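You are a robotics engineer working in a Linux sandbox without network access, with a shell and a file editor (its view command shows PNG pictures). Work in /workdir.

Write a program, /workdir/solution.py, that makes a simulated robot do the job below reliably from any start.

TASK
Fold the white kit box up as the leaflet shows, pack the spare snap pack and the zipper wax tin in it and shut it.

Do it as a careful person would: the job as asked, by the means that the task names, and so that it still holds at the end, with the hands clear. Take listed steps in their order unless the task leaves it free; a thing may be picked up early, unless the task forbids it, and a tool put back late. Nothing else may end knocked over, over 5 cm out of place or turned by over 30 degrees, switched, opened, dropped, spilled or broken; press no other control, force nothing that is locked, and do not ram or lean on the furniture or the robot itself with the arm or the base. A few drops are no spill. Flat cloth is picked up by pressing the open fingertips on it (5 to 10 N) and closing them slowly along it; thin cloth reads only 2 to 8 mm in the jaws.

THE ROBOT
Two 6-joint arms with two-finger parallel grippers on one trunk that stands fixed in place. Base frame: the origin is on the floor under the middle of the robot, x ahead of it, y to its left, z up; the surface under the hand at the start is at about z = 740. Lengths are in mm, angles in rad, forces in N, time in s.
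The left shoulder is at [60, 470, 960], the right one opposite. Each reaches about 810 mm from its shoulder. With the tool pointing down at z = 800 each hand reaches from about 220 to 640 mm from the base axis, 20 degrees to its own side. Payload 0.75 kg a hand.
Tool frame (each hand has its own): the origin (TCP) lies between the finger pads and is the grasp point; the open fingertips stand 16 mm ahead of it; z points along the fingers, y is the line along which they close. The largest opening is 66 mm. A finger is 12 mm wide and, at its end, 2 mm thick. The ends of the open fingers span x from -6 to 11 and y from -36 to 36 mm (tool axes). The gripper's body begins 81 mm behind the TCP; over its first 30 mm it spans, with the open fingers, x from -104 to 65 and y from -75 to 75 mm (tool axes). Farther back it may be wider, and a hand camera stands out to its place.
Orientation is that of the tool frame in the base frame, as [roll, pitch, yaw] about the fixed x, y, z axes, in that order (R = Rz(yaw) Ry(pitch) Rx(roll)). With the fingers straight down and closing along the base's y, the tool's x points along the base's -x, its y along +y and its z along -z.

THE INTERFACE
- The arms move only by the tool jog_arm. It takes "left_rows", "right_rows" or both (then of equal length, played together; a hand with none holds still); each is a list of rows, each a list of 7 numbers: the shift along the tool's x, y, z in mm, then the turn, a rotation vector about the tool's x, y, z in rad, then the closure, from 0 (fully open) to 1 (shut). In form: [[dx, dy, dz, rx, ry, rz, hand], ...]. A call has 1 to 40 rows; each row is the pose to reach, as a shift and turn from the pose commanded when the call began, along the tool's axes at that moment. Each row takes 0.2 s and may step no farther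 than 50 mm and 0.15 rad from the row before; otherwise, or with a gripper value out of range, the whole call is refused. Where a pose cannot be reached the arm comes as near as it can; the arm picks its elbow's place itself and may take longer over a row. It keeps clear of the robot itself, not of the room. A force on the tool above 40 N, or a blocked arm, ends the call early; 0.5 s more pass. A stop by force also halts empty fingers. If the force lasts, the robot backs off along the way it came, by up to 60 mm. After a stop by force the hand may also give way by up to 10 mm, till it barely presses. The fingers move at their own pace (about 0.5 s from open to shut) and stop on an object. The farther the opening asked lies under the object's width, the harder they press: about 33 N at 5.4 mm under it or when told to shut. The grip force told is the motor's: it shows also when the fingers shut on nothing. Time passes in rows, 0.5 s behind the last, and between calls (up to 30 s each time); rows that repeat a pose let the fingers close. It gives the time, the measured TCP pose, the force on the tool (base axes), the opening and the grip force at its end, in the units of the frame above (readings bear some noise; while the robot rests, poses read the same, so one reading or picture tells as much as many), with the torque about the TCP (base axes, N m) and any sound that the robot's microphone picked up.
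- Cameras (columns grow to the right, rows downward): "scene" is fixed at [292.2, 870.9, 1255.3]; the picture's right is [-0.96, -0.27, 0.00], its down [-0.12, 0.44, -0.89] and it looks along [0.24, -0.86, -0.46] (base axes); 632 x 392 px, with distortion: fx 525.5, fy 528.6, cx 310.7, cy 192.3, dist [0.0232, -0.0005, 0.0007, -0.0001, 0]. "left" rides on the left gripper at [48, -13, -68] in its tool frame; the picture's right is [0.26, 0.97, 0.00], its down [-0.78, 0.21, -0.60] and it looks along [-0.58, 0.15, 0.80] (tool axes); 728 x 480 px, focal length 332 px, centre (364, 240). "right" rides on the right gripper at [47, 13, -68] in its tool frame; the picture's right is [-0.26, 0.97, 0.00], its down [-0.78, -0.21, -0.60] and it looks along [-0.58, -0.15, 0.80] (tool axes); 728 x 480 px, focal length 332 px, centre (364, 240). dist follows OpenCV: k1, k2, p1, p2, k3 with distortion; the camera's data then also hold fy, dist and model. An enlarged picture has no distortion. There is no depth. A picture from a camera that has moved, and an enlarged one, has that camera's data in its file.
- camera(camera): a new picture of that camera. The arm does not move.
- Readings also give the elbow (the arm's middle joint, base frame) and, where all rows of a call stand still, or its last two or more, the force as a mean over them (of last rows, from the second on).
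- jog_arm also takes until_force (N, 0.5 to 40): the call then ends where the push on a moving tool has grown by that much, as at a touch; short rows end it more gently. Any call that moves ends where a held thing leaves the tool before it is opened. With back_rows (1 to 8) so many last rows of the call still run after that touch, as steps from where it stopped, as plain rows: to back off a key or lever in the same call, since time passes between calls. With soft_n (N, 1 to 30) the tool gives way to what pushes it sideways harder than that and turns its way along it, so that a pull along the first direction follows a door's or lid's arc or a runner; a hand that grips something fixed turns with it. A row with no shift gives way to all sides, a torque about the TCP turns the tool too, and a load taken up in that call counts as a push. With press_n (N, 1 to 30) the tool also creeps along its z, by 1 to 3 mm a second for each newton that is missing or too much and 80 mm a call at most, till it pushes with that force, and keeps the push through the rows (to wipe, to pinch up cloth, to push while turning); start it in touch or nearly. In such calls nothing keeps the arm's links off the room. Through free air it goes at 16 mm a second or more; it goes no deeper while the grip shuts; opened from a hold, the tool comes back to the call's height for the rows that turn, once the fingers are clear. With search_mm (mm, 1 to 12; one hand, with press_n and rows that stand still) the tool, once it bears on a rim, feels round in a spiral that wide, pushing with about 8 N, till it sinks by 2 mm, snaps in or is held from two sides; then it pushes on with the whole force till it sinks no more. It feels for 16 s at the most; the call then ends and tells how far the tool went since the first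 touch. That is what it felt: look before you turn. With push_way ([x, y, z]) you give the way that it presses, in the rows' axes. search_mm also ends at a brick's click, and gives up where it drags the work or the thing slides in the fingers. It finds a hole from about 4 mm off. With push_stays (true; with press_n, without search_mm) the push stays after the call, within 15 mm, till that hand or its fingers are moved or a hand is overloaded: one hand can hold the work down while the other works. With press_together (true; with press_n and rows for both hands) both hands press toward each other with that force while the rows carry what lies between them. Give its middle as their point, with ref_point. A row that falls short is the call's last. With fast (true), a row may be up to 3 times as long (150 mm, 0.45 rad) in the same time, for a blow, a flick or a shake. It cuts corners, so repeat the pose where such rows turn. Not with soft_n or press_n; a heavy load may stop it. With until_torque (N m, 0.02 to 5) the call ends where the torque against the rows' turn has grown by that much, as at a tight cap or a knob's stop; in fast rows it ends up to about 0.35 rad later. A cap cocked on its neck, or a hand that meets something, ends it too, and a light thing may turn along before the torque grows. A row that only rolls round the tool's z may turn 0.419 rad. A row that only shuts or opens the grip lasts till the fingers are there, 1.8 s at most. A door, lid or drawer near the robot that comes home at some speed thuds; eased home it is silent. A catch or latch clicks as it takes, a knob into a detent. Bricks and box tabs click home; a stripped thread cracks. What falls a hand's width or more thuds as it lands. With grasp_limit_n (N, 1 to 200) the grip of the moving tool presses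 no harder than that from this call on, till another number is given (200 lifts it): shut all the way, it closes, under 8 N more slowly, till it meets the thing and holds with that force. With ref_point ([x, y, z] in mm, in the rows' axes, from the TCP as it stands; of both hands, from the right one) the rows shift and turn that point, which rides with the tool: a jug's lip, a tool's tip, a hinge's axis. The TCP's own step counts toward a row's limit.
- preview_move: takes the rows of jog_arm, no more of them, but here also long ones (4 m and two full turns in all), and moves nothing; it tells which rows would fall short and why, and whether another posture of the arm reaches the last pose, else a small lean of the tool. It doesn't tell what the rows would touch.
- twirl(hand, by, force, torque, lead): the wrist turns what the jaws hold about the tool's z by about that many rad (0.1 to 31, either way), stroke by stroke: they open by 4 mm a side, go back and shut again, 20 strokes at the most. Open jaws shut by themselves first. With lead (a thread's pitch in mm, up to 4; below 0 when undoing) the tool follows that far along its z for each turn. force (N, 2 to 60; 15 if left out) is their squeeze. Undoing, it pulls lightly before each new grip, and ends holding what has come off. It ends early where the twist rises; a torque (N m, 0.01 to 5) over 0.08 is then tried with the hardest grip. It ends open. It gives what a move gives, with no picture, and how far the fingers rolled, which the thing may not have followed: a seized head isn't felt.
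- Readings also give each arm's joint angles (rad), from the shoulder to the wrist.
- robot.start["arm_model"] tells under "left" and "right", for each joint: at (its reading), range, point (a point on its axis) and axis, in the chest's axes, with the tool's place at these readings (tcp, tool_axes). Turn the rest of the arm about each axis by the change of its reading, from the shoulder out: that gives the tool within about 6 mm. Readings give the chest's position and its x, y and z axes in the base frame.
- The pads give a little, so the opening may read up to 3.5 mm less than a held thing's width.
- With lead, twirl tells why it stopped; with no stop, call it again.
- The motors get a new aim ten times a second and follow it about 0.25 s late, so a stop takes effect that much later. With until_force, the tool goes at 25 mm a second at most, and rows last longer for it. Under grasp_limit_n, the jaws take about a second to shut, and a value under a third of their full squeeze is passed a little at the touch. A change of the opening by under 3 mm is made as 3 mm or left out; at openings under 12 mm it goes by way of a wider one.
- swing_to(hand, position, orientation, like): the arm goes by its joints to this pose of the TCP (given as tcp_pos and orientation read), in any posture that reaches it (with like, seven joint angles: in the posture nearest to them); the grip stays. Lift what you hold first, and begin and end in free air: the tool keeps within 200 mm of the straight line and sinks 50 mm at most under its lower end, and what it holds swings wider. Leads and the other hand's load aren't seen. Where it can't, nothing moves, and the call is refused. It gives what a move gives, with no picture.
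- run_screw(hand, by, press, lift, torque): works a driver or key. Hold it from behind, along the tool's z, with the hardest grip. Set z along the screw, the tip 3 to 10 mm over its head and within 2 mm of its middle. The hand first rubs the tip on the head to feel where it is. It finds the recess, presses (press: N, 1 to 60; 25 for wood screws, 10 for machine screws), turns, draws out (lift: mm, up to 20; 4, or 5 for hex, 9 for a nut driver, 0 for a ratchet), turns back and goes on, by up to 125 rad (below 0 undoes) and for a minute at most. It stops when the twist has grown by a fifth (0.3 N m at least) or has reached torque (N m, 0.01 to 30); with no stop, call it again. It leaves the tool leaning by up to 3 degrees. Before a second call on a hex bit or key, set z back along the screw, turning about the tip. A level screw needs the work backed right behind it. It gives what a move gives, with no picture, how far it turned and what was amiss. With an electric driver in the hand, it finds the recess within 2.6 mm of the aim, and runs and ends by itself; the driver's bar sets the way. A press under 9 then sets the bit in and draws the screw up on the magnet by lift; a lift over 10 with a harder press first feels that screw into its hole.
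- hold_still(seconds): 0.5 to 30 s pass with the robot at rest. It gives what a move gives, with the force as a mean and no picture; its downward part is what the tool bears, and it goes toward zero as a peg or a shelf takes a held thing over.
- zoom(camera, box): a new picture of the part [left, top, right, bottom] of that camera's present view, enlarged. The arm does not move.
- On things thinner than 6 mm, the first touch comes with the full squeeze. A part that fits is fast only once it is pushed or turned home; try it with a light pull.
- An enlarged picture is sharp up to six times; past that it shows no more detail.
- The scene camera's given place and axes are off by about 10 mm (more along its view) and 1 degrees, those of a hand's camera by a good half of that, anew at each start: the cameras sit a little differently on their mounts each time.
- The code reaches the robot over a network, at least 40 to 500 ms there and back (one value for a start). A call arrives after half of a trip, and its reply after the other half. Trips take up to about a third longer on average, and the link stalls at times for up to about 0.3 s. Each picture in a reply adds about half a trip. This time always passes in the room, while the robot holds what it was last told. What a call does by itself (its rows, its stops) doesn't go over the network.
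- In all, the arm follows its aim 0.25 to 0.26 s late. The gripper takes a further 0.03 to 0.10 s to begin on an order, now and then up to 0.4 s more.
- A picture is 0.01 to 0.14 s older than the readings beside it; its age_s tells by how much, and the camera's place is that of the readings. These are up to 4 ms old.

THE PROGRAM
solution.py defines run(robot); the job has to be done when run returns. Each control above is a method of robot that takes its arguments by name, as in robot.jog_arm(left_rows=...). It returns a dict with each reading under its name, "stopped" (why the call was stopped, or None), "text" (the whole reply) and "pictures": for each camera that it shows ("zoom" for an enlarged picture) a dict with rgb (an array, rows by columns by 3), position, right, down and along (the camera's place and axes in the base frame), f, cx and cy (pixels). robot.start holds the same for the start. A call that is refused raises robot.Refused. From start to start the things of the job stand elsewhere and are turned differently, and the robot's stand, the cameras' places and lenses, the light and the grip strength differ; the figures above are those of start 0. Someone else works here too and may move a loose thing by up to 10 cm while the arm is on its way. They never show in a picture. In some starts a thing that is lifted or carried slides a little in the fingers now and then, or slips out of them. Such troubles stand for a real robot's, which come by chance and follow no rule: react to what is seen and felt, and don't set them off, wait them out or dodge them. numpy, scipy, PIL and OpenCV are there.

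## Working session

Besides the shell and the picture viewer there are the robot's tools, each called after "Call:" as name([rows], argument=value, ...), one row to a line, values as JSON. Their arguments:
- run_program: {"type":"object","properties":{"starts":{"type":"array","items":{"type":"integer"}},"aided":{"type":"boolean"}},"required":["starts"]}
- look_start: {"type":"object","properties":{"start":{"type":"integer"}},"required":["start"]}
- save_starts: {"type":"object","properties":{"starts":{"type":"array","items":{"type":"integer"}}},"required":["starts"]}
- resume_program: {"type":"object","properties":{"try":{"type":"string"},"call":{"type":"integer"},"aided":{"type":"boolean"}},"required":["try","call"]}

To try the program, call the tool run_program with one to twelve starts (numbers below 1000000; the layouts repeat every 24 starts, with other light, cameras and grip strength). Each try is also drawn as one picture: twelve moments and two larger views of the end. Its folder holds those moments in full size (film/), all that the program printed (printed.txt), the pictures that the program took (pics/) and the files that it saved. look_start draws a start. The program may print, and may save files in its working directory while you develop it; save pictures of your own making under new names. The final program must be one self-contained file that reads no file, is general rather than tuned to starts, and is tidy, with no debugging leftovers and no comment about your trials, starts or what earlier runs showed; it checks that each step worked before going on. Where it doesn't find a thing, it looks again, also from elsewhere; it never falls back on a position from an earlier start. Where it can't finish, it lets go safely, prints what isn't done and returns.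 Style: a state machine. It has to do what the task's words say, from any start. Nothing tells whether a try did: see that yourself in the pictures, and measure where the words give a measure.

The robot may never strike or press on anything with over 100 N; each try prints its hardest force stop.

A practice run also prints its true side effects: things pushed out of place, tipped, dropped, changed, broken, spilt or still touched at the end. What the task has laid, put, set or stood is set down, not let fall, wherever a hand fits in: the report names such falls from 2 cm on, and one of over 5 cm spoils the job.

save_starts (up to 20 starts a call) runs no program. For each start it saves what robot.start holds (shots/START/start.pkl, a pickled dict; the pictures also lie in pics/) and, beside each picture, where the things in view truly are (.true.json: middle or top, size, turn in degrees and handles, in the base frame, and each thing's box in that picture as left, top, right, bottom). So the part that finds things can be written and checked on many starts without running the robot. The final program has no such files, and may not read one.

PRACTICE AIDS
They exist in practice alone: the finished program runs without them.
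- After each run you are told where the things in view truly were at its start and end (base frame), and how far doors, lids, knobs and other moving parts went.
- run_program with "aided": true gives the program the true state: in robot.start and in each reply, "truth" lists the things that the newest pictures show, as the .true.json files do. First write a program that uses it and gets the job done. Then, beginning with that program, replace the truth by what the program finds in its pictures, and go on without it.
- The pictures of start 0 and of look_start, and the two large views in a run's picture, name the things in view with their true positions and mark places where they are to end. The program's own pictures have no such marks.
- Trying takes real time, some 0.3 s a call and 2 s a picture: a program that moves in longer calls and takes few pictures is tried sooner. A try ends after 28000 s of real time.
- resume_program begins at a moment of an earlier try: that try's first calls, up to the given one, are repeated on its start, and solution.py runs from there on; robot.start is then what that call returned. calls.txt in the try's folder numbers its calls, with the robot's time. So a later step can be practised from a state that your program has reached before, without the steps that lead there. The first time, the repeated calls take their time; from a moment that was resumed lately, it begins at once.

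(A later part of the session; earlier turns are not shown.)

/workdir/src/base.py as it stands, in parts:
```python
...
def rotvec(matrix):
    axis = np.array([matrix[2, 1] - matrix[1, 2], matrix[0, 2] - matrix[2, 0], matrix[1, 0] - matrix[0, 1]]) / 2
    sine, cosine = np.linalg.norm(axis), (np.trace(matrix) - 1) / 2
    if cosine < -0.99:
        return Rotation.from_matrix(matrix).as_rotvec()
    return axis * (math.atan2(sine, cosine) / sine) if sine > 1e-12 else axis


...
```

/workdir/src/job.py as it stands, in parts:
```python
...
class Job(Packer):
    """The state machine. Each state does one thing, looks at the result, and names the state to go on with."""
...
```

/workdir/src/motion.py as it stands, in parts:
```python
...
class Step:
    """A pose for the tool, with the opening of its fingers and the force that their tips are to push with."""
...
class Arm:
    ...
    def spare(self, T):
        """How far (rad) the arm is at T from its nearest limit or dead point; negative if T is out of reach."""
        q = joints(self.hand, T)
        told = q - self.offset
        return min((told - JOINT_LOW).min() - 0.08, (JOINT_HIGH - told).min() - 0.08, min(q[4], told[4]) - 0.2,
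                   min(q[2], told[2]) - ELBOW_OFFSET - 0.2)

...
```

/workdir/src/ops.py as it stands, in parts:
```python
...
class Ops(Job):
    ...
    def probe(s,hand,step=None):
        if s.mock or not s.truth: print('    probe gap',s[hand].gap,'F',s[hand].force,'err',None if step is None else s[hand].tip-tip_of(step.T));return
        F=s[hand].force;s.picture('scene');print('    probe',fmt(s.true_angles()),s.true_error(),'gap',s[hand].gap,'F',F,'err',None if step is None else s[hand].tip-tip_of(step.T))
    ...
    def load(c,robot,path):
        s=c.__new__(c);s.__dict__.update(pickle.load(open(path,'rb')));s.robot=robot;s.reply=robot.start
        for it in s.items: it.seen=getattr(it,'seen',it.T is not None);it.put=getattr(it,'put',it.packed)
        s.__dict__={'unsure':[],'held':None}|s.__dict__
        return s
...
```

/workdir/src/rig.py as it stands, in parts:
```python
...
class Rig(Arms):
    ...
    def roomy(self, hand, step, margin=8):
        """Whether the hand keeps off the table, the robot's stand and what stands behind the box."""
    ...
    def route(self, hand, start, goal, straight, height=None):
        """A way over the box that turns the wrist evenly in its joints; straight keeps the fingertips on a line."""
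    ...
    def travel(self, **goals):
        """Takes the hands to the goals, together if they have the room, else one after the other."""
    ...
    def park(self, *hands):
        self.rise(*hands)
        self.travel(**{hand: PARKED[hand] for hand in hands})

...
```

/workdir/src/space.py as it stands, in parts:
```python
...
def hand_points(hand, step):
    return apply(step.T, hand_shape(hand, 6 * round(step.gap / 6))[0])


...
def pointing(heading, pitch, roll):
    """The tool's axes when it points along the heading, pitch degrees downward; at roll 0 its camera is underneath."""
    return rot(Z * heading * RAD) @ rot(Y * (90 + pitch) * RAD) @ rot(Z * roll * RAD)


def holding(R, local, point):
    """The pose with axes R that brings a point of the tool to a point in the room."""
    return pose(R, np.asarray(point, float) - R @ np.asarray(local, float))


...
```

Call:
run_program(starts=[62,86,110], aided=true)

```text
start 62: the program ran to its end; ended at 186 s after 92 calls; force stops 0; side effects: none; picture: runs/071_start62/film.png
truly, at the start (base frame, mm): white kit box middle [416.0, 293.0, 741.0], turned 67.0 degrees; spare snap pack middle [585.0, 110.0, 749.0], turned -9.0 degrees; white kit box inside top [414.0, 294.0, 743.0], turned 67.0 degrees; zipper wax tin middle [437.0, 85.0, 749.0], turned -76.0 degrees; kit box leaflet middle [440.0, 625.0, 873.0], turned -38.0 degrees; white kit box right back ear middle [374.0, 434.0, 741.0], turned to 0.0 degrees (shut 90.0, open 0.0); white kit box right lid wing middle [283.0, 459.0, 741.0], turned to 0.0 degrees (shut 90.0, open 0.0); white kit box right side middle [460.0, 399.0, 741.0], turned to 0.0 degrees (shut 90.0, open 0.0); white kit box back wall middle [329.0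, 330.0, 741.0], turned to -0.0 degrees (shut 90.0, open 0.0); white kit box lid middle [247.0, 364.0, 741.0], turned to 0.0 degrees (shut 90.0, open 0.0); white kit box lid flap middle [169.0, 396.0, 741.0], turned to 0.0 degrees (shut 90.0, open 0.0); white kit box right front ear middle [545.0, 363.0, 741.0], turned to -0.0 degrees (shut 90.0, open 0.0); white kit box left lid wing middle [205.0, 270.0, 741.0], turned to 0.0 degrees (shut 90.0, open 0.0); white kit box left back ear middle [287.0, 224.0, 741.0], turned to 0.0 degrees (shut 90.0, open 0.0); white kit box front wall middle [503.0, 257.0, 741.0], turned to -0.0 degrees (shut 90.0, open 0.0); white kit box left side middle [372.0, 188.0, 741.0], turned to 0.0 degrees (shut 90.0, open 0.0)
truly, at the end (base frame, mm): white kit box middle [416.0, 293.0, 741.0], turned 67.0 degrees; spare snap pack middle [585.0, 110.0, 749.0], turned -9.0 degrees; white kit box inside top [414.0, 294.0, 743.0], turned 67.0 degrees; zipper wax tin middle [437.0, 85.0, 749.0], turned -76.0 degrees; white kit box left back ear middle [287.0, 224.0, 741.0], turned to 0.0 degrees (shut 90.0, open 0.0); white kit box left side middle [372.0, 188.0, 741.0], turned to 0.0 degrees (shut 90.0, open 0.0); white kit box back wall middle [329.0, 330.0, 741.0], turned to -0.0 degrees (shut 90.0, open 0.0); white kit box left lid wing middle [205.0, 270.0, 741.0], turned to 0.0 degrees (shut 90.0, open 0.0); white kit box left front ear middle [457.0, 152.0, 741.0], turned to -0.0 degrees (shut 90.0, open 0.0); white kit box lid middle [247.0, 364.0, 741.0], turned to 0.0 degrees (shut 90.0, open 0.0); white kit box front wall middle [503.0, 257.0, 741.0], turned to -0.0 degrees (shut 90.0, open 0.0); white kit box wall top middle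 [531.0, 245.0, 741.0], turned to -0.0 degrees (shut 90.0, open 0.0); white kit box right back ear middle [374.0, 434.0, 741.0], turned to 0.0 degrees (shut 90.0, open 0.0); white kit box right side middle [460.0, 399.0, 741.0], turned to 0.0 degrees (shut 90.0, open 0.0); white kit box inner wall middle [560.0, 233.0, 741.0], turned to -0.0 degrees (shut 90.0, open 0.0); white kit box lid flap middle [169.0, 396.0, 741.0], turned to 0.0 degrees (shut 90.0, open 0.0)
truly, parts that move: white kit box right back ear turns from 90 (shut) to 0 (open) degrees: 0 at the start, 0 to 0 on the way, 0 at the end; white kit box right lid wing turns from 90 (shut) to 0 (open) degrees: 0 at the start, 0 to 0 on the way, 0 at the end; white kit box right side turns from 90 (shut) to 0 (open) degrees: 0 at the start, 0 to 0 on the way, 0 at the end; white kit box back wall turns from 90 (shut) to 0 (open) degrees: -0 at the start, -0 to -0 on the way, -0 at the end; white kit box lid turns from 90 (shut) to 0 (open) degrees: 0 at the start, 0 to 0 on the way, 0 at the end; white kit box lid flap turns from 90 (shut) to 0 (open) degrees: 0 at the start, 0 to 0 on the way, 0 at the end; white kit box right front ear turns from 90 (shut) to 0 (open) degrees: -0 at the start, -0 to -0 on the way, -0 at the end; white kit box left lid wing turns from 90 (shut) to 0 (open) degrees: 0 at the start, 0 to 0 on the way, 0 at the end

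start 86: the program ran to its end; ended at 163 s after 84 calls; force stops 0; side effects: none; picture: runs/071_start86/film.png
truly, at the start (base frame, mm): white kit box middle [416.0, 293.0, 741.0], turned 67.0 degrees; spare snap pack middle [585.0, 110.0, 749.0], turned -9.0 degrees; white kit box inside top [414.0, 294.0, 743.0], turned 67.0 degrees; zipper wax tin middle [437.0, 85.0, 749.0], turned -75.0 degrees; kit box leaflet middle [440.0, 626.0, 873.0], turned -38.0 degrees; white kit box right back ear middle [374.0, 434.0, 741.0], turned to 0.0 degrees (shut 90.0, open 0.0); white kit box right lid wing middle [283.0, 459.0, 741.0], turned to 0.0 degrees (shut 90.0, open 0.0); white kit box back wall middle [329.0, 330.0, 741.0], turned to -0.0 degrees (shut 90.0, open 0.0); white kit box right side middle [460.0, 399.0, 741.0], turned to 0.0 degrees (shut 90.0, open 0.0); white kit box lid middle [247.0, 364.0, 741.0], turned to 0.0 degrees (shut 90.0, open 0.0); white kit box lid flap middle [169.0, 396.0, 741.0], turned to 0.0 degrees (shut 90.0, open 0.0); white kit box right front ear middle [545.0, 363.0, 741.0], turned to -0.0 degrees (shut 90.0, open 0.0); white kit box left lid wing middle [205.0, 270.0, 741.0], turned to 0.0 degrees (shut 90.0, open 0.0); white kit box left back ear middle [287.0, 224.0, 741.0], turned to 0.0 degrees (shut 90.0, open 0.0); white kit box front wall middle [503.0, 257.0, 741.0], turned to -0.0 degrees (shut 90.0, open 0.0); white kit box left side middle [372.0, 188.0, 741.0], turned to 0.0 degrees (shut 90.0, open 0.0)
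truly, at the end (base frame, mm): white kit box middle [416.0, 293.0, 741.0], turned 67.0 degrees; spare snap pack middle [585.0, 110.0, 749.0], turned -9.0 degrees; white kit box inside top [414.0, 294.0, 743.0], turned 67.0 degrees; zipper wax tin middle [437.0, 85.0, 749.0], turned -75.0 degrees; white kit box left back ear middle [287.0, 224.0, 741.0], turned to 0.0 degrees (shut 90.0, open 0.0); white kit box left side middle [372.0, 188.0, 741.0], turned to 0.0 degrees (shut 90.0, open 0.0); white kit box back wall middle [329.0, 330.0, 741.0], turned to -0.0 degrees (shut 90.0, open 0.0); white kit box left lid wing middle [205.0, 270.0, 741.0], turned to 0.0 degrees (shut 90.0, open 0.0); white kit box left front ear middle [457.0, 152.0, 741.0], turned to -0.0 degrees (shut 90.0, open 0.0); white kit box lid middle [247.0, 364.0, 741.0], turned to 0.0 degrees (shut 90.0, open 0.0); white kit box front wall middle [503.0, 257.0, 741.0], turned to -0.0 degrees (shut 90.0, open 0.0); white kit box wall top middle [531.0, 245.0, 741.0], turned to -0.0 degrees (shut 90.0, open 0.0); white kit box right back ear middle [374.0, 434.0, 741.0], turned to 0.0 degrees (shut 90.0, open 0.0); white kit box right side middle [460.0, 399.0, 741.0], turned to 0.0 degrees (shut 90.0, open 0.0); white kit box inner wall middle [559.0, 233.0, 741.0], turned to -0.0 degrees (shut 90.0, open 0.0); white kit box lid flap middle [169.0, 396.0, 741.0], turned to 0.0 degrees (shut 90.0, open 0.0)
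truly, parts that move: white kit box right back ear turns from 90 (shut) to 0 (open) degrees: 0 at the start, 0 to 0 on the way, 0 at the end; white kit box right lid wing turns from 90 (shut) to 0 (open) degrees: 0 at the start, 0 to 0 on the way, 0 at the end; white kit box back wall turns from 90 (shut) to 0 (open) degrees: -0 at the start, -0 to -0 on the way, -0 at the end; white kit box right side turns from 90 (shut) to 0 (open) degrees: 0 at the start, 0 to 0 on the way, 0 at the end; white kit box lid turns from 90 (shut) to 0 (open) degrees: 0 at the start, 0 to 0 on the way, 0 at the end; white kit box lid flap turns from 90 (shut) to 0 (open) degrees: 0 at the start, 0 to 0 on the way, 0 at the end; white kit box right front ear turns from 90 (shut) to 0 (open) degrees: -0 at the start, -0 to -0 on the way, -0 at the end; white kit box left lid wing turns from 90 (shut) to 0 (open) degrees: 0 at the start, 0 to 0 on the way, 0 at the end

start 110: the program ran to its end; ended at 100 s after 60 calls; force stops 0; side effects: none; picture: runs/071_start110/film.png
truly, at the start (base frame, mm): white kit box middle [416.0, 293.0, 741.0], turned 67.0 degrees; spare snap pack middle [585.0, 110.0, 749.0], turned -9.0 degrees; white kit box inside top [414.0, 294.0, 743.0], turned 67.0 degrees; zipper wax tin middle [437.0, 85.0, 749.0], turned -76.0 degrees; white kit box back wall middle [329.0, 330.0, 741.0], turned to -0.0 degrees (shut 90.0, open 0.0); white kit box lid middle [247.0, 364.0, 741.0], turned to 0.0 degrees (shut 90.0, open 0.0); white kit box right back ear middle [374.0, 434.0, 741.0], turned to 0.0 degrees (shut 90.0, open 0.0); white kit box right lid wing middle [283.0, 459.0, 741.0], turned to 0.0 degrees (shut 90.0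, open 0.0); white kit box left back ear middle [287.0, 224.0, 741.0], turned to 0.0 degrees (shut 90.0, open 0.0); white kit box left lid wing middle [205.0, 270.0, 741.0], turned to 0.0 degrees (shut 90.0, open 0.0); white kit box right side middle [460.0, 399.0, 741.0], turned to 0.0 degrees (shut 90.0, open 0.0); white kit box lid flap middle [169.0, 396.0, 741.0], turned to 0.0 degrees (shut 90.0, open 0.0); white kit box left side middle [372.0, 188.0, 741.0], turned to 0.0 degrees (shut 90.0, open 0.0); white kit box front wall middle [503.0, 257.0, 741.0], turned to -0.0 degrees (shut 90.0, open 0.0); kit box leaflet middle [440.0, 625.0, 873.0], turned -38.0 degrees; white kit box right front ear middle [545.0, 363.0, 741.0], turned to -0.0 degrees (shut 90.0, open 0.0)
truly, at the end (base frame, mm): white kit box middle [416.0, 293.0, 741.0], turned 67.0 degrees; spare snap pack middle [585.0, 110.0, 749.0], turned -9.0 degrees; white kit box inside top [414.0, 294.0, 743.0], turned 67.0 degrees; zipper wax tin middle [437.0, 85.0, 749.0], turned -76.0 degrees; white kit box left back ear middle [287.0, 224.0, 741.0], turned to 0.0 degrees (shut 90.0, open 0.0); white kit box left side middle [372.0, 188.0, 741.0], turned to 0.0 degrees (shut 90.0, open 0.0); white kit box back wall middle [329.0, 330.0, 741.0], turned to -0.0 degrees (shut 90.0, open 0.0); white kit box left lid wing middle [205.0, 270.0, 741.0], turned to 0.0 degrees (shut 90.0, open 0.0); white kit box left front ear middle [457.0, 152.0, 741.0], turned to -0.0 degrees (shut 90.0, open 0.0); white kit box lid middle [247.0, 364.0, 741.0], turned to 0.0 degrees (shut 90.0, open 0.0); white kit box front wall middle [503.0, 257.0, 741.0], turned to -0.0 degrees (shut 90.0, open 0.0); white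 kit box wall top middle [531.0, 245.0, 741.0], turned to -0.0 degrees (shut 90.0, open 0.0); white kit box right back ear middle [374.0, 434.0, 741.0], turned to 0.0 degrees (shut 90.0, open 0.0); white kit box right side middle [460.0, 399.0, 741.0], turned to 0.0 degrees (shut 90.0, open 0.0); white kit box inner wall middle [560.0, 233.0, 741.0], turned to -0.0 degrees (shut 90.0, open 0.0); white kit box lid flap middle [169.0, 396.0, 741.0], turned to 0.0 degrees (shut 90.0, open 0.0)
truly, parts that move: white kit box back wall turns from 90 (shut) to 0 (open) degrees: -0 at the start, -0 to -0 on the way, -0 at the end; white kit box lid turns from 90 (shut) to 0 (open) degrees: 0 at the start, 0 to 0 on the way, 0 at the end; white kit box right back ear turns from 90 (shut) to 0 (open) degrees: 0 at the start, 0 to 0 on the way, 0 at the end; white kit box right lid wing turns from 90 (shut) to 0 (open) degrees: 0 at the start, 0 to 0 on the way, 0 at the end; white kit box left back ear turns from 90 (shut) to 0 (open) degrees: 0 at the start, 0 to 0 on the way, 0 at the end; white kit box left lid wing turns from 90 (shut) to 0 (open) degrees: 0 at the start, 0 to 0 on the way, 0 at the end; white kit box right side turns from 90 (shut) to 0 (open) degrees: 0 at the start, 0 to 0 on the way, 0 at the end; white kit box lid flap turns from 90 (shut) to 0 (open) degrees: 0 at the start, 0 to 0 on the way, 0 at the end
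```

```bash
cd /workdir && for s in 62 86 110; do echo == $s; cut -c1-220 runs/071_start$s/log.txt | head -40; done
```

```text
== 62
#-- finding the box 1 call 0
  ! 16 ["left hand out of reach, approached as far as the arm can: row 5 (row 5: the arm would meet the robot's body; short by 12.0 mm and 0.087 rad)"]
While finding the box: an arm was stopped on its way.
#-- getting on with finding the box 1 call 16
#-- finding the box 2 call 20
  ! 36 ["left hand out of reach, approached as far as the arm can: row 4 (row 4: the arm would meet the robot's body; short by 5.0 mm and 0.035 rad)"]
While finding the box: an arm was stopped on its way.
#-- getting on with finding the box 2 call 36
#-- finding the box 3 call 40
  ! 56 ["left hand out of reach, approached as far as the arm can: row 3 (row 3: the arm would meet the robot's body; short by 12.0 mm and 0.087 rad)"]
While finding the box: an arm was stopped on its way.
#-- getting on with finding the box 3 call 56
#-- finding the box 4 call 60
  ! 68 ["left hand out of reach, approached as far as the arm can: row 11 (row 11: the arm would meet the robot's body; short by 24.0 mm and 0.087 rad)"]
While finding the box: an arm was stopped on its way.
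#-- getting on with finding the box 4 call 68
#-- finding the box 5 call 72
  ! 88 ["left hand out of reach, approached as far as the arm can: row 4 (row 4: the arm would meet the robot's body; short by 5.0 mm and 0.035 rad)"]
While finding the box: an arm was stopped on its way.
#-- getting on with finding the box 5 call 88
#-- finding the box 6 call 92
END finding the box did not work
== 86
#-- finding the box 1 call 0
  ! 16 ["left hand out of reach, approached as far as the arm can: row 4 (row 4: the arm would meet the robot's body; short by 4.0 mm and 0.035 rad)"]
While finding the box: an arm was stopped on its way.
#-- getting on with finding the box 1 call 16
#-- finding the box 2 call 20
  ! 36 ["left hand out of reach, approached as far as the arm can: row 5 (row 5: the arm would meet the robot's body; short by 4.0 mm and 0.035 rad)"]
While finding the box: an arm was stopped on its way.
#-- getting on with finding the box 2 call 36
#-- finding the box 3 call 40
  ! 48 ["left hand out of reach, approached as far as the arm can: row 12 (row 12: the arm would meet the robot's body; short by 15.0 mm and 0.07 rad)"]
While finding the box: an arm was stopped on its way.
#-- getting on with finding the box 3 call 48
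#-- finding the box 4 call 52
  ! 60 ["left hand out of reach, approached as far as the arm can: row 12 (row 12: the arm would meet the robot's body; short by 20.0 mm and 0.07 rad)"]
While finding the box: an arm was stopped on its way.
#-- getting on with finding the box 4 call 60
#-- finding the box 5 call 64
  ! 80 ["left hand out of reach, approached as far as the arm can: row 5 (row 5: the arm would meet the robot's body; short by 8.0 mm and 0.052 rad)"]
While finding the box: an arm was stopped on its way.
#-- getting on with finding the box 5 call 80
#-- finding the box 6 call 84
END finding the box did not work
== 110
#-- finding the box 1 call 0
  ! 8 ["left hand out of reach, approached as far as the arm can: row 18 (row 18: the arm would meet the robot's body; short by 10.0 mm and 0.0 rad)"]
While finding the box: an arm was stopped on its way.
#-- getting on with finding the box 1 call 8
#-- finding the box 2 call 12
  ! 20 ["left hand out of reach, approached as far as the arm can: row 18 (row 18: the arm would meet the robot's body; short by 15.0 mm and 0.017 rad)"]
While finding the box: an arm was stopped on its way.
#-- getting on with finding the box 2 call 20
#-- finding the box 3 call 24
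  ! 32 ["left hand out of reach, approached as far as the arm can: row 18 (row 18: the arm would meet the robot's body; short by 12.0 mm and 0.017 rad)"]
While finding the box: an arm was stopped on its way.
#-- getting on with finding the box 3 call 32
#-- finding the box 4 call 36
  ! 44 ["left hand out of reach, approached as far as the arm can: row 18 (row 18: the arm would meet the robot's body; short by 14.0 mm and 0.017 rad)"]
While finding the box: an arm was stopped on its way.
#-- getting on with finding the box 4 call 44
#-- finding the box 5 call 48
  ! 56 ["left hand out of reach, approached as far as the arm can: row 18 (row 18: the arm would meet the robot's body; short by 14.0 mm and 0.017 rad)"]
While finding the box: an arm was stopped on its way.
#-- getting on with finding the box 5 call 56
#-- finding the box 6 call 60
END finding the box did not work
```

```bash
cd /workdir && cat > solution.py <<'E'
import sys; sys.path.insert(0,'/workdir/src')
from ops import *
def run(robot):
    b=Job(robot);b.park(*HANDS);rng=np.random.default_rng(0);out=[]
    start=Step(holding(pointing(0,85,0),TIP*Z,[380,440,900]),OPEN);b.travel(left=start)
    while len(out)<420:
        p=np.array([rng.uniform(170,360),rng.uniform(330,620),rng.choice([745,rng.uniform(745,1000)])])
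        R=pointing(rng.uniform(-180,180),rng.uniform(55,90),rng.uniform(-180,180));st=Step(holding(R,TIP*Z,p),OPEN)
        if b['left'].spare(st.T)<0 or not b.roomy('left',st): continue
        if np.linalg.norm((hand_points('left',st)-SHOULDER['left'])[:,:2],axis=1).min()>190: continue
        way=b.route('left',b['left'].step,st,0);way=way[::max(1,len(way)//8)]+[st];rows=[]
        for s in way:
            D=inv(b['left'].aim.T)@s.T;rows.append([float(x) for x in [*D[:3,3],*rotvec(D[:3,:3]),0]])
        try: r=robot.preview_move(left_rows=rows)['text']
        except robot.Refused as e: r='REF '+str(e)
        out.append(([s.T for s in way],r))
    pickle.dump(out,open('probe.pkl','wb'))
E
```

```text
(no output)
```

Call:
run_program(starts=[14], aided=true)

```text
start 14: the program ran to its end; ended at 124 s after 423 calls; force stops 0; side effects: none; picture: runs/072_start14/film.png
truly, at the start (base frame, mm): white kit box middle [416.0, 293.0, 741.0], turned 67.0 degrees; spare snap pack middle [585.0, 110.0, 749.0], turned -9.0 degrees; white kit box inside top [414.0, 294.0, 743.0], turned 67.0 degrees; zipper wax tin middle [437.0, 85.0, 749.0], turned -76.0 degrees; white kit box right back ear middle [374.0, 434.0, 741.0], turned to 0.0 degrees (shut 90.0, open 0.0); white kit box back wall middle [329.0, 330.0, 741.0], turned to -0.0 degrees (shut 90.0, open 0.0); white kit box right side middle [460.0, 399.0, 741.0], turned to 0.0 degrees (shut 90.0, open 0.0); white kit box right lid wing middle [283.0, 459.0, 741.0], turned to 0.0 degrees (shut 90.0, open 0.0); white kit box lid middle [247.0, 364.0, 741.0], turned to 0.0 degrees (shut 90.0, open 0.0); kit box leaflet middle [440.0, 625.0, 873.0], turned -38.0 degrees; white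 kit box left front ear middle [457.0, 152.0, 741.0], turned to -0.0 degrees (shut 90.0, open 0.0); white kit box left side middle [372.0, 188.0, 741.0], turned to 0.0 degrees (shut 90.0, open 0.0); white kit box right front ear middle [545.0, 363.0, 741.0], turned to -0.0 degrees (shut 90.0, open 0.0); white kit box left back ear middle [287.0, 224.0, 741.0], turned to 0.0 degrees (shut 90.0, open 0.0); white kit box front wall middle [503.0, 257.0, 741.0], turned to -0.0 degrees (shut 90.0, open 0.0); white kit box left lid wing middle [205.0, 270.0, 741.0], turned to 0.0 degrees (shut 90.0, open 0.0)
truly, at the end (base frame, mm): white kit box middle [416.0, 293.0, 741.0], turned 67.0 degrees; spare snap pack middle [585.0, 110.0, 749.0], turned -9.0 degrees; white kit box inside top [414.0, 294.0, 743.0], turned 67.0 degrees; zipper wax tin middle [437.0, 85.0, 749.0], turned -76.0 degrees; white kit box right back ear middle [374.0, 434.0, 741.0], turned to 0.0 degrees (shut 90.0, open 0.0); white kit box right side middle [460.0, 399.0, 741.0], turned to 0.0 degrees (shut 90.0, open 0.0); white kit box right lid wing middle [283.0, 459.0, 741.0], turned to 0.0 degrees (shut 90.0, open 0.0); kit box leaflet middle [440.0, 625.0, 873.0], turned -38.0 degrees; white kit box back wall middle [329.0, 330.0, 741.0], turned to -0.0 degrees (shut 90.0, open 0.0); white kit box lid middle [247.0, 364.0, 741.0], turned to 0.0 degrees (shut 90.0, open 0.0); white kit box right front ear middle [545.0, 363.0, 741.0], turned to -0.0 degrees (shut 90.0, open 0.0); white kit box front wall middle [503.0, 257.0, 741.0], turned to -0.0 degrees (shut 90.0, open 0.0); white kit box lid flap middle [169.0, 396.0, 741.0], turned to 0.0 degrees (shut 90.0, open 0.0); white kit box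 left back ear middle [287.0, 224.0, 741.0], turned to 0.0 degrees (shut 90.0, open 0.0); white kit box wall top middle [531.0, 245.0, 741.0], turned to -0.0 degrees (shut 90.0, open 0.0); white kit box left lid wing middle [205.0, 270.0, 741.0], turned to 0.0 degrees (shut 90.0, open 0.0)
truly, parts that move: white kit box right back ear turns from 90 (shut) to 0 (open) degrees: 0 at the start, 0 to 0 on the way, 0 at the end; white kit box back wall turns from 90 (shut) to 0 (open) degrees: -0 at the start, -0 to -0 on the way, -0 at the end; white kit box right side turns from 90 (shut) to 0 (open) degrees: 0 at the start, 0 to 0 on the way, 0 at the end; white kit box right lid wing turns from 90 (shut) to 0 (open) degrees: 0 at the start, 0 to 0 on the way, 0 at the end; white kit box lid turns from 90 (shut) to 0 (open) degrees: 0 at the start, 0 to 0 on the way, 0 at the end; white kit box left front ear turns from 90 (shut) to 0 (open) degrees: -0 at the start, -0 to -0 on the way, -0 at the end; white kit box left side turns from 90 (shut) to 0 (open) degrees: 0 at the start, 0 to 0 on the way, 0 at the end; white kit box right front ear turns from 90 (shut) to 0 (open) degrees: -0 at the start, -0 to -0 on the way, -0 at the end
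```

```bash
cd /workdir && ls && wc -l src/*.py && cat src/rig.py
```

```text
a1.py
a2.py
brief.py
build.py
dev.sh
ds.py
e.py
ed.py
fit0.py
fit1.py
fit2.py
fit3.py
fits.pkl
flaps.pkl
geo0.py
geo1.py
keep
lk.py
mean.npy
mock.py
mockall.sh
mont.py
pics
plan.py
rooms.pkl
runs
scenes.pkl
shots
solution.py
src
start0
t1.py
t10.py
t11.py
t12.py
t13.py
t14.py
t15.py
t16.py
t17.py
t18.py
t19.py
t2.py
t20.py
t21.py
t22.py
t23.py
t24.py
t25.py
t26.py
t27.py
t28.py
t29.py
t3.py
t30.py
t31.py
t32.py
t33.py
t34.py
t35.py
t36.py
t37.py
t38.py
t39.py
t4.py
t40.py
t41.py
t5.py
t6.py
t7.py
t8.py
t9.py
tk.sh
top.py
    75 src/base.py
    58 src/calib.py
   131 src/card.py
   340 src/craft.py
    86 src/dev.py
    27 src/dev2.py
    40 src/dev3.py
    42 src/hand0.py
   201 src/job.py
    32 src/kin0.py
   217 src/motion.py
   125 src/ops.py
   271 src/pack.py
   387 src/rig.py
    81 src/room.py
   276 src/sight.py
   114 src/space.py
    74 src/things.py
  2577 total
from things import *
# ---8<---
# ---------------------------------------------------------------- moving and looking

HOLD, SLIDE = 13.0, 10.0
# How a lid that has been let go may stand: shut, ajar with its flap inside, or sprung open.
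SHUT = {"back": 88, "lid": 93, "flap": 87}
LID_STATES = [SHUT, {"back": 87, "lid": 78, "flap": 95}, {"back": 49, "lid": 46, "flap": 60}, {"back": 45, "lid": 20, "flap": 60}]
# How a front wall that has been rolled may stand: sprung back, or upright.
ROLL_STATES = [{"front": front, "top": 35, "inner": inner} for front in (35, 50) for inner in (55, 75)]
ROLL_STATES.append({"front": 90, "top": 85, "inner": 95})
PARKED = {hand: Step(holding(pointing(-e * 65, 74, 0), TIP * Z, [330, e * 220, 980]), OPEN) for hand, e in zip(HANDS, (1, -1))}


class Rig(Arms):
    """The two arms and the cameras, with what is known of the table and the box."""

    def __init__(self, robot):
        super().__init__(robot)
        self.scene = View(robot.start["pictures"]["scene"], "scene")
        self.calibration = Calibration(self.scene)
        self.box, self.room = Box.at(450, 0, 0), None
        self.unsure = []
        self.items = kit()

    @property
    def obstacles(self):
        return np.vstack([np.empty((0, 3))] + [item.points() for item in self.items if item.T is not None])

    # -- looking

    def picture(self, camera):
        picture = self.take(self.robot.camera(camera=camera))["pictures"][camera]
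        view = View(picture, camera, self[camera].q if camera in HANDS else None)
        view.eye = self.calibration.eye(view)
        return view

    def close_up(self, points, margin=25):
        """An enlarged picture of the points from the scene camera."""
        self.scene.eye = self.calibration.eye(self.scene)
        pixels = self.scene.project(points)
        low, high = pixels.min(0) - margin, pixels.max(0) + margin
        frame = np.r_[low, high].clip(0, np.tile(self.scene.size, 2))
        view = View(self.take(self.robot.zoom(camera="scene", box=[int(c) for c in frame]))["pictures"]["zoom"], "scene")
        view.eye = self.calibration.eye(view)
        return view

    def viewpoints(self, hand, count):
        """Poses that show the flat blank to a hand's camera from very different postures of the arm."""
        poses, other = [], Sweep(OTHER[hand], [self[OTHER[hand]].step])
        for far in (220, 300, 380, 460):
            for u, v, turn, pitch, roll in itertools.product(
                    (-40, 40), (-50, 50, 130), (-60, -30, 0, 30, 60), (55, 70, 85), (0, 60, -60, 110, -110)):
                target = self.box.point(u, v)
                R = pointing(heading_of(target - SHOULDER[hand]) + turn, pitch, roll)
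                step = Step(holding(R, apply(MOUNT[hand], far * Z), target), OPEN)
                if (R @ MOUNT[hand][:3, 2])[2] < -0.6 and tip_of(step.T)[2] > TABLE + 95 and self[hand].spare(step.T) > 0.12:
                    if self.roomy(hand, step, 38) and other.leaves(step) > 38:
                        poses.append((joints(hand, step.T), step))
            if far >= 300 and len(poses) > 40:
                break
        chosen = [min(poses, key=lambda p: np.linalg.norm(p[0] - self[hand].q))]
        while len(chosen) < count:
            chosen.append(max(poses, key=lambda p: min(np.linalg.norm((p[0] - c[0]) * [3, 2, 2, 1, 1, 0.5]) for c in chosen)))
        return [step for _, step in min(itertools.permutations(chosen), key=lambda order: np.abs(np.diff(
            [self[hand].q, *(q for q, _ in order), self[hand].q], axis=0)).max(1).sum())]

    def fit_blank(self, view, box, mm):
        doubt = spread(view.eye[:3, 3] - box.T[:3, 3], 10, 0.04) + np.diag([15, 15, 0.1, 0.001, 0.001, 0.05]) ** 2
        return Fit([view], box, doubt, mm=mm)

    def calibrate(self):
        """Finds the flat blank and the table, and with the blank as a target the errors of the arms and the cameras."""
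        self.park(*HANDS)
        calibration, views = self.calibration, [self.picture(camera) for camera in ("scene", *HANDS)]
        guesses = [guess for view in views for guess in search_box(view, self.box, 400, 180)[:2]]
        fit, guess = max(((self.fit_blank(views[0], guess, 30), guess) for guess in guesses), key=lambda pair: pair[0].count)
        if fit.share < 0.5:
            raise Stuck("the flat box is not to be seen")
        calibration.fits = [fit]
        self.box = calibration.solve(guess)
        self.room = Room([self.picture("scene")], self.box)
        first = self.fit_blank(self.close_up(self.box.corners()), self.box, 10)
        calibration.fits = [first]
        for hand in HANDS:
            views = []
            for step in self.viewpoints(hand, 4):
                self.travel(**{hand: step})
                views.append(self.picture(hand))
                fit = self.fit_blank(views[-1], self.box, 50)
                if fit.share > 0.7 and fit.count > 90:
                    calibration.fits.append(fit)
                    self.box = calibration.solve(self.box)
            calibration.fingers[hand] = fit_fingers(views, self[hand].gap)[:2]
            self.park(hand)
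        again = self.close_up(self.box.corners())
        again.eye = first.views[0].eye @ inv(first.views[0].told) @ again.told
        if Fit([again], first.box, np.eye(6) * 1e-8, mm=2).share < max(0.45, 0.7 * first.share):
            raise Stuck("the box was moved while the cameras were being set up")
        self.box = calibration.solve(self.box)
        for hand in HANDS:
            self[hand].offset = calibration.offsets(hand)[0]
        views = [self.picture(camera) for camera in ("scene", *HANDS)] + [copy.copy(fit.views[0]) for fit in calibration.fits[1:]]
        for view in views:
            view.eye = calibration.eye(view)
        self.room = Room(views, self.box)

    def spot(self, item, views):
        """Looks for a thing to pack, first where it was last seen."""
        fits = [item.fit(view, item.T, 6) for view in views if item.T is not None]
        if max((share for share, _ in fits), default=0) < 0.75:
            fits += [item.locate(view, place) for view in views for place in item.blobs(view, self.room)]
        share, T = max(fits, default=(0, None), key=lambda fit: fit[0])
        item.seen = share > 0.5
        if item.seen:
            item.T = T

    def lookouts(self, target):
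        """Poses from which a hand's camera looks down on a point of the table."""
        for hand in sorted(HANDS, key=lambda hand: np.linalg.norm(target - SHOULDER[hand])):
            for turn, pitch in itertools.product((0, 30, -30), (100, 90, 80, 70)):
                R = pointing(heading_of(target - SHOULDER[hand]) + turn, pitch, 0)
                step = self.above(hand, Step(holding(R, apply(MOUNT[hand], [0, -50, 300]), target), OPEN))
                if self.allowed(hand, [step]):
                    yield hand, step

    def look_around(self, last):
        """Views from the hands' cameras: of where something was last seen, and then of the whole table."""
        for target in last + [self.table_point(depth, across) for depth in (120, 270) for across in (-300, 0, 300)]:
            for hand, step in itertools.islice(self.lookouts(target), 1):
                self.travel(**{hand: step})
                view = self.picture(hand)
                self.park(hand)
                yield view

    def search(self, item):
        for view in self.look_around([] if item.T is None else [item.T[:3, 3]]):
            self.spot(item, [view])
            if item.seen:
                return
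        raise Stuck(f"the {item.name} is not to be seen")

    def table_point(self, depth, across):
        """The point of the table that lies so far in from its edge and so far to the robot's left."""
        inward = self.room.inward
        left, ahead = np.array([-inward[1], inward[0]]), (self.room.edge + depth) * inward
        return lift(ahead + left * (across - ahead[1] / left[1]), TABLE)

    def views(self):
        return [self.close_up(np.vstack([self.box.corners(), self.box.point(0, 0, 110)]))] + [self.picture(hand) for hand in HANDS]

    def follow(self):
        """Finds the box near where it should be, and how far the creases are bent that have been worked on."""
        views = self.views()
        others = [self.box.bent(angles) for angles in LID_STATES * ("lid" in self.unsure) + ROLL_STATES * ("inner" in self.unsure)]
        fit = track(views, [self.box] + others, self.unsure)
        if fit.share > 0.45:
            self.box, self.unsure = fit.box.level(), []
            return views[1:]
        return None

    def look(self):
        """Finds the box, wherever it has got to, and the things to pack."""
        scene = self.picture("scene")
        elsewhere = itertools.chain([scene], self.look_around([self.box.T[:3, 3]]))
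        expected = self.box
        while not (views := self.follow()):
            self.box = expected
            if not (view := next(elsewhere, None)):
                raise Stuck("the box is not to be seen")
            self.box = find_again([view] + [self.picture(hand) for hand in HANDS], expected).box.level()
        self.spot_items([scene] + views)

    def confirm(self):
        """Makes sure that nobody has moved the box while the hands were on their way to it."""
        fit = Fit([self.close_up(self.box.corners())], self.box, ON_TABLE, mm=8)
        if fit.expected > 80 and fit.share < 0.2:
            raise Stuck("the box is no longer where it was")

    def spot_items(self, views):
        for item in self.items:
            self.spot(item, views)

    # -- moving through free air

    def roomy(self, hand, step, margin=8):
        """Whether the hand keeps off the table, the robot's stand and what stands behind the box."""
        points = apply(step.T, hand_shape(hand, 6 * round(step.gap / 6))[0][:88])
        if points[32:, 2].min() < TABLE + margin or ((points[:, 0] < STAND[0]) & (points[:, 2] < STAND[1])).any():
            return False
        if self.room is None:
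            return True
        if points[:, 2].min() < TABLE - 2:
            tips, roots = points[:32].reshape(2, 4, 4, 3).swapaxes(0, 1)[:2]
            fingers = np.linspace(tips, roots, 25)
            if self.room.depth(fingers[fingers[..., 2] < TABLE + 1]).max() > -6:
                return False
        return self.room.depth(points).max() < self.room.back - margin and clearance(hand, step, self.obstacles) > margin

    def allowed(self, hand, steps):
        return all(self[hand].spare(step.T) > 0 and self.roomy(hand, step) for step in steps)

    def above(self, hand, step, height=None):
        """The same pose, high enough to pass over the box."""
        height = height or max(self.box.corners()[:, 2].max(), TABLE + 25) + 25
        return step.shifted(Z * max(0, height - hand_points(hand, step)[:, 2].min()))

    def route(self, hand, start, goal, straight, height=None):
        """A way over the box that turns the wrist evenly in its joints; straight keeps the fingertips on a line."""
        a, b = joints(hand, start.T), joints(hand, goal.T)
        steps = []
        for t in np.linspace(0, 1, math.ceil(np.abs(b - a).max() / 0.1) + 2)[1:-1]:
            step = Step(forward(hand, a + (b - a) * t), goal.gap)
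            shift = straight * (tip_of(blend(start.T, goal.T, t)) - tip_of(step.T))
            steps.append(self.above(hand, step.shifted(shift), height))
        return steps + [goal]

    def best_route(self, hand, goal, others):
        """The way to the goal that leaves the most room to the other arm at its given steps, and that room."""
        start, taken = self[hand].step, Sweep(OTHER[hand], others)

        def room(way):
            turns = np.abs(np.diff([joints(hand, step.T) for step in [start] + way], axis=0)).max()
            return min(25, *map(taken.leaves, way)) - 50 * (turns > 0.3 or not self.allowed(hand, way[:-1]))
        best = (-np.inf, None)
        for straight in (1, 0.5, 0, None):
            way = (self.route(hand, start, goal, straight) if straight is not None else
                   self.route(hand, start, PARKED[hand], 0) + self.route(hand, PARKED[hand], goal, 0))
            best = max(best, (room(way), way), key=lambda option: option[0])
            if best[0] >= 25:
                break
        return best

    def travel(self, **goals):
        """Takes the hands to the goals, together if they have the room, else one after the other."""
        plans = {}
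        for first in goals:
            second = OTHER[first]
            room, way = self.best_route(first, goals[first], [self[second].step])
            if second not in goals:
                plans[room] = [{first: way}]
                continue
            more, last = self.best_route(second, goals[second], [self[first].step] + way)
            if min(room, more) > 15:
                plans = {room: [{first: way, second: last}]}
                break
            more, last = self.best_route(second, goals[second], [goals[first]])
            plans[min(room, more)] = [{first: way}, {second: last}]
        for ways in plans[max(plans)]:
            count = max(map(len, ways.values()))
            if not self.move(230, True, **{hand: way + way[-1:] * (count - len(way)) for hand, way in ways.items()}):
                raise Stuck("an arm was stopped on its way")

    def rise(self, *hands):
        self.move(120, True, **{hand: [self.above(hand, self[hand].step.shifted(Z))] for hand in hands})

    def park(self, *hands):
        self.rise(*hands)
        self.travel(**{hand: PARKED[hand] for hand in hands})

    def approach(self, **goals):
        """Goes over the box to the goals and down to them."""
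        self.rise(*goals)
        self.travel(**{hand: self.above(hand, goal) for hand, goal in goals.items()})
        if not any(self[hand].push.any() for hand in HANDS):
            self.confirm()
        if not self.place(100, **{hand: [goal] for hand, goal in goals.items()}):
            raise Stuck("a hand met something on its way down")

    # -- pressing on the card

    def press(self, force=HOLD, **steps):
        self.approach(**{hand: step.shifted(10 * Z) for hand, step in steps.items()})
        self.move(30, **{hand: [step, Step(step.T, step.gap, -force * Z)] for hand, step in steps.items()})

    def release(self, *hands):
        self.move(40, **{hand: [self[hand].step.shifted(0 * Z), self[hand].step.shifted(10 * Z)] for hand in hands})

    def holder(self, hand, spots, taken):
        """The best way for a hand to press on one of the spots, which are given best first."""
        options = []
        for (k, spot), turn, pitch, roll in itertools.product(
                enumerate(spots), (0, -30, 30, -60, 60), (85, 75, 66, 58, 50, 42, 34), (0, 90, -90, 180)):
            options.append((k * 3 + (85 - pitch) / 4 + abs(turn) / 30, spot, turn, pitch, roll))
        best = (-np.inf, None)
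        for _, spot, turn, pitch, roll in sorted(options, key=lambda option: option[0]):
            if self.room.depth(spot) < 15:
                continue
            step = fingertip(pointing(heading_of(spot - SHOULDER[hand]) + turn, pitch, roll), spot)
            if self.allowed(hand, [step, step.shifted(90 * Z)]):
                room = taken.leaves(step)
                if room > best[0]:
                    best = (room, step)
                if room > 12:
                    break
        if best[0] < 6:
            raise Stuck("no room for the holding hand")
        return best[1]

    # -- sliding the box over the table

    def kept_on_table(self, box):
        """The box, shifted so that it keeps off the back of the table and the things on it, and does not tip over its edge."""
        corners, inward = box.corners(), lift(self.room.inward)
        shift = min(0, self.room.back - 3 - self.room.depth(corners).max())
        shift = max(shift, 35 - self.room.depth(box.point(0, 45)),
                    (STAND[0] - 3 - corners[corners[:, 2] > TABLE + 30, 0].min(initial=1e3)) / inward[0])
        box = Box(pose(p=inward * shift) @ box.T, box.angles)
        low = card_points(box)
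        low = low[low[:, 2] < TABLE + THICKNESS + 4]
        for item in self.items:
            if item.T is not None and not item.packed:
                away = np.cross(Z, inward) * np.sign(np.cross(Z, inward) @ (box.T[:3, 3] - item.T[:3, 3]))
                ahead, aside = (low - item.T[:3, 3]) @ away, (low - item.T[:3, 3]) @ inward
                near = np.abs(aside) < 55
                shift = away * (np.sqrt(55 ** 2 - aside[near] ** 2) - ahead[near]).max(initial=0)
                box, low = Box(pose(p=shift) @ box.T, box.angles), low + shift
        return box

    def slide_path(self, goal):
        pivot = pose(p=45 * Y)
        a, b = self.box.T @ pivot, goal.T @ pivot
        count = math.ceil(max(np.linalg.norm(a[:3, 3] - b[:3, 3]) / 25, np.linalg.norm(offset(a, b)[3:]) / 0.15))
        path = [self.box]
        for t in np.linspace(0, 1, count + 1)[1:]:
            T = pose(blend(a, b, t)[:3, :3], blend(a, b, min(1, 1.6 * t))[:3, 3])
            path.append(self.kept_on_table(Box(T @ inv(pivot), self.box.angles)))
        return path

    def sliders(self, path):
        """Ways for both hands to keep a fingertip on the card while it follows the path; None if there are none."""
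        probes = [path[k] for k in sorted({round(t) for t in np.linspace(0, len(path) - 1, 4)})]
        walls = [standing(box) for box in probes]
        spots = self.box.flat_spots()

        def steps(hand, boxes, spot, pitch, roll):
            points = [box.point(*spot, 2 * HALF_CARD) for box in boxes]
            return [fingertip(pointing(heading_of(p - SHOULDER[hand]), pitch, roll), p) for p in points]

        def options(hand):
            for spot in spots:
                if min(self.room.depth(box.point(*spot)) for box in path) < 30:
                    continue
                for roll in (0, 90, -90, 180):
                    for pitch in (82, 72, 62, 52):
                        way = steps(hand, probes, spot, pitch, roll)
                        if self.allowed(hand, way) and all(clearance(hand, *pair) > 6 for pair in zip(way, walls)):
                            yield way, (spot, pitch, roll)
                            break

        def worth(pair):
            (_, (a, pitch_a, _)), (_, (b, pitch_b, _)) = pair
            return min(math.dist(a, b), 320) + min(pitch_a, pitch_b)
        for (left, one), (right, two) in sorted(itertools.product(*map(options, HANDS)), key=worth, reverse=True):
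            if math.dist(one[0], two[0]) > (170 if len(path) > 4 else 90) and all(
                    Sweep("left", [a]).leaves(b) > 18 for a, b in zip(left[::-1], right[::-1])):
                left, right = steps("left", path, *one), steps("right", path, *two)
                if all(Sweep("left", [a]).leaves(b) > 12 and a.T[1, 3] > b.T[1, 3] - 30 for a, b in zip(left, right)):
                    return {"left": left, "right": right}
        return None

    def puller(self, goal):
        """A path on which one fingertip draws the card by its middle to a place behind the goal, and that hand's way."""
        shift = goal.point(0, 45) + 45 * lift(self.room.inward) - self.box.point(0, 45)
        path = self.slide_path(Box(pose(p=shift) @ self.box.T, goal.angles))
        points = [box.point(0, 45, 2 * HALF_CARD) for box in path]
        hand = min(HANDS, key=lambda hand: np.linalg.norm(points[0] - SHOULDER[hand]))
        ways = ([fingertip(pointing(heading_of(point - SHOULDER[hand]), pitch, roll), point) for point in points]
                for pitch in (82, 72, 62) for roll in (0, 90, -90))
        way = max((list(itertools.takewhile(lambda step: self.allowed(hand, [step]), way)) for way in ways), key=len)
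        if len(way) < 3:
            raise Stuck("the hands cannot reach the box together")
        return path[:len(way)], {hand: way}

    def slide(self, goal):
        """One stroke with a fingertip of each hand on the card. The card lags, so the stroke goes a little past the goal."""
        path = self.slide_path(goal)
        path.append(Box(blend(path[-2].T, path[-1].T, 1.3), goal.angles))
        while not (ways := self.sliders(path)) and len(path) > 2:
            path = path[:max(2, len(path) * 2 // 3)]
        if not ways:
            path, ways = self.puller(goal)
        self.press(SLIDE, **{hand: way[0] for hand, way in ways.items()})
        self.move(60, **{hand: [Step(step.T, 0.0, -SLIDE * Z) for step in way[1:]] for hand, way in ways.items()})
        self.release(*ways)
        self.box = path[-1]
        self.park(*ways)
```

```bash
cd /workdir && cat solution.py | head -80; python - <<'E'
import pickle,collections,re
d=pickle.load(open('runs/072_start14/probe.pkl','rb'))
print(len(d))
c=collections.Counter(re.sub(r'[\d.]+','N',t)[:160] for _,t in d)
for k,v in c.most_common(20): print(v,k)
E
```

```text
import sys; sys.path.insert(0,'/workdir/src')
from ops import *
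def run(robot):
    b=Job(robot);b.park(*HANDS);rng=np.random.default_rng(0);out=[]
    start=Step(holding(pointing(0,85,0),TIP*Z,[380,440,900]),OPEN);b.travel(left=start)
    while len(out)<420:
        p=np.array([rng.uniform(170,360),rng.uniform(330,620),rng.choice([745,rng.uniform(745,1000)])])
        R=pointing(rng.uniform(-180,180),rng.uniform(55,90),rng.uniform(-180,180));st=Step(holding(R,TIP*Z,p),OPEN)
        if b['left'].spare(st.T)<0 or not b.roomy('left',st): continue
        if np.linalg.norm((hand_points('left',st)-SHOULDER['left'])[:,:2],axis=1).min()>190: continue
        way=b.route('left',b['left'].step,st,0);way=way[::max(1,len(way)//8)]+[st];rows=[]
        for s in way:
            D=inv(b['left'].aim.T)@s.T;rows.append([float(x) for x in [*D[:3,3],*rotvec(D[:3,:3]),0]])
        try: r=robot.preview_move(left_rows=rows)['text']
        except robot.Refused as e: r='REF '+str(e)
        out.append(([s.T for s in way],r))
    pickle.dump(out,open('probe.pkl','wb'))
420
374 every row is in reach
13 left hand would fall short: row N, N (row N: joint N at its end (N is at the shoulder); short by N mm and N rad; another posture of the arm reaches the last pos
7 left hand would fall short: row N, N (row N: the arm would meet the robot's body; short by N mm and N rad; no clear posture reaches the last pose from here; it 
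6 left hand would fall short: row N, N, N (row N: joint N at its end (N is at the shoulder); short by N mm and N rad; another posture of the arm reaches the last 
6 left hand would fall short: row N (row N: joint N at its end (N is at the shoulder); short by N mm and N rad; another posture of the arm reaches the last pose)
3 left hand would fall short: row N, N (row N: the arm would meet the robot's body; short by N mm and N rad; no clear posture reaches the last pose from here)
3 left hand would fall short: row N, N, N, N (row N: joint N at its end (N is at the shoulder); short by N mm and N rad; another posture of the arm reaches the la
3 left hand would fall short: row N, N (row N: joint N at its end (N is at the shoulder); short by N mm and N rad; no clear posture reaches the last pose from her
2 left hand would fall short: row N (row N: the arm would meet the robot's body; short by N mm and N rad; no clear posture reaches the last pose from here; it doe
1 left hand would fall short: row N, N, N (row N: the arm would meet the robot's body; short by N mm and N rad; no clear posture reaches the last pose from here)
1 left hand would fall short: row N, N, N (row N: the arm would meet the robot's body; short by N mm and N rad; no clear posture reaches the last pose from here; 
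1 left hand would fall short: row N (row N: the arm would meet the robot's body; short by N mm and N rad; another posture of the arm reaches the last pose)
```

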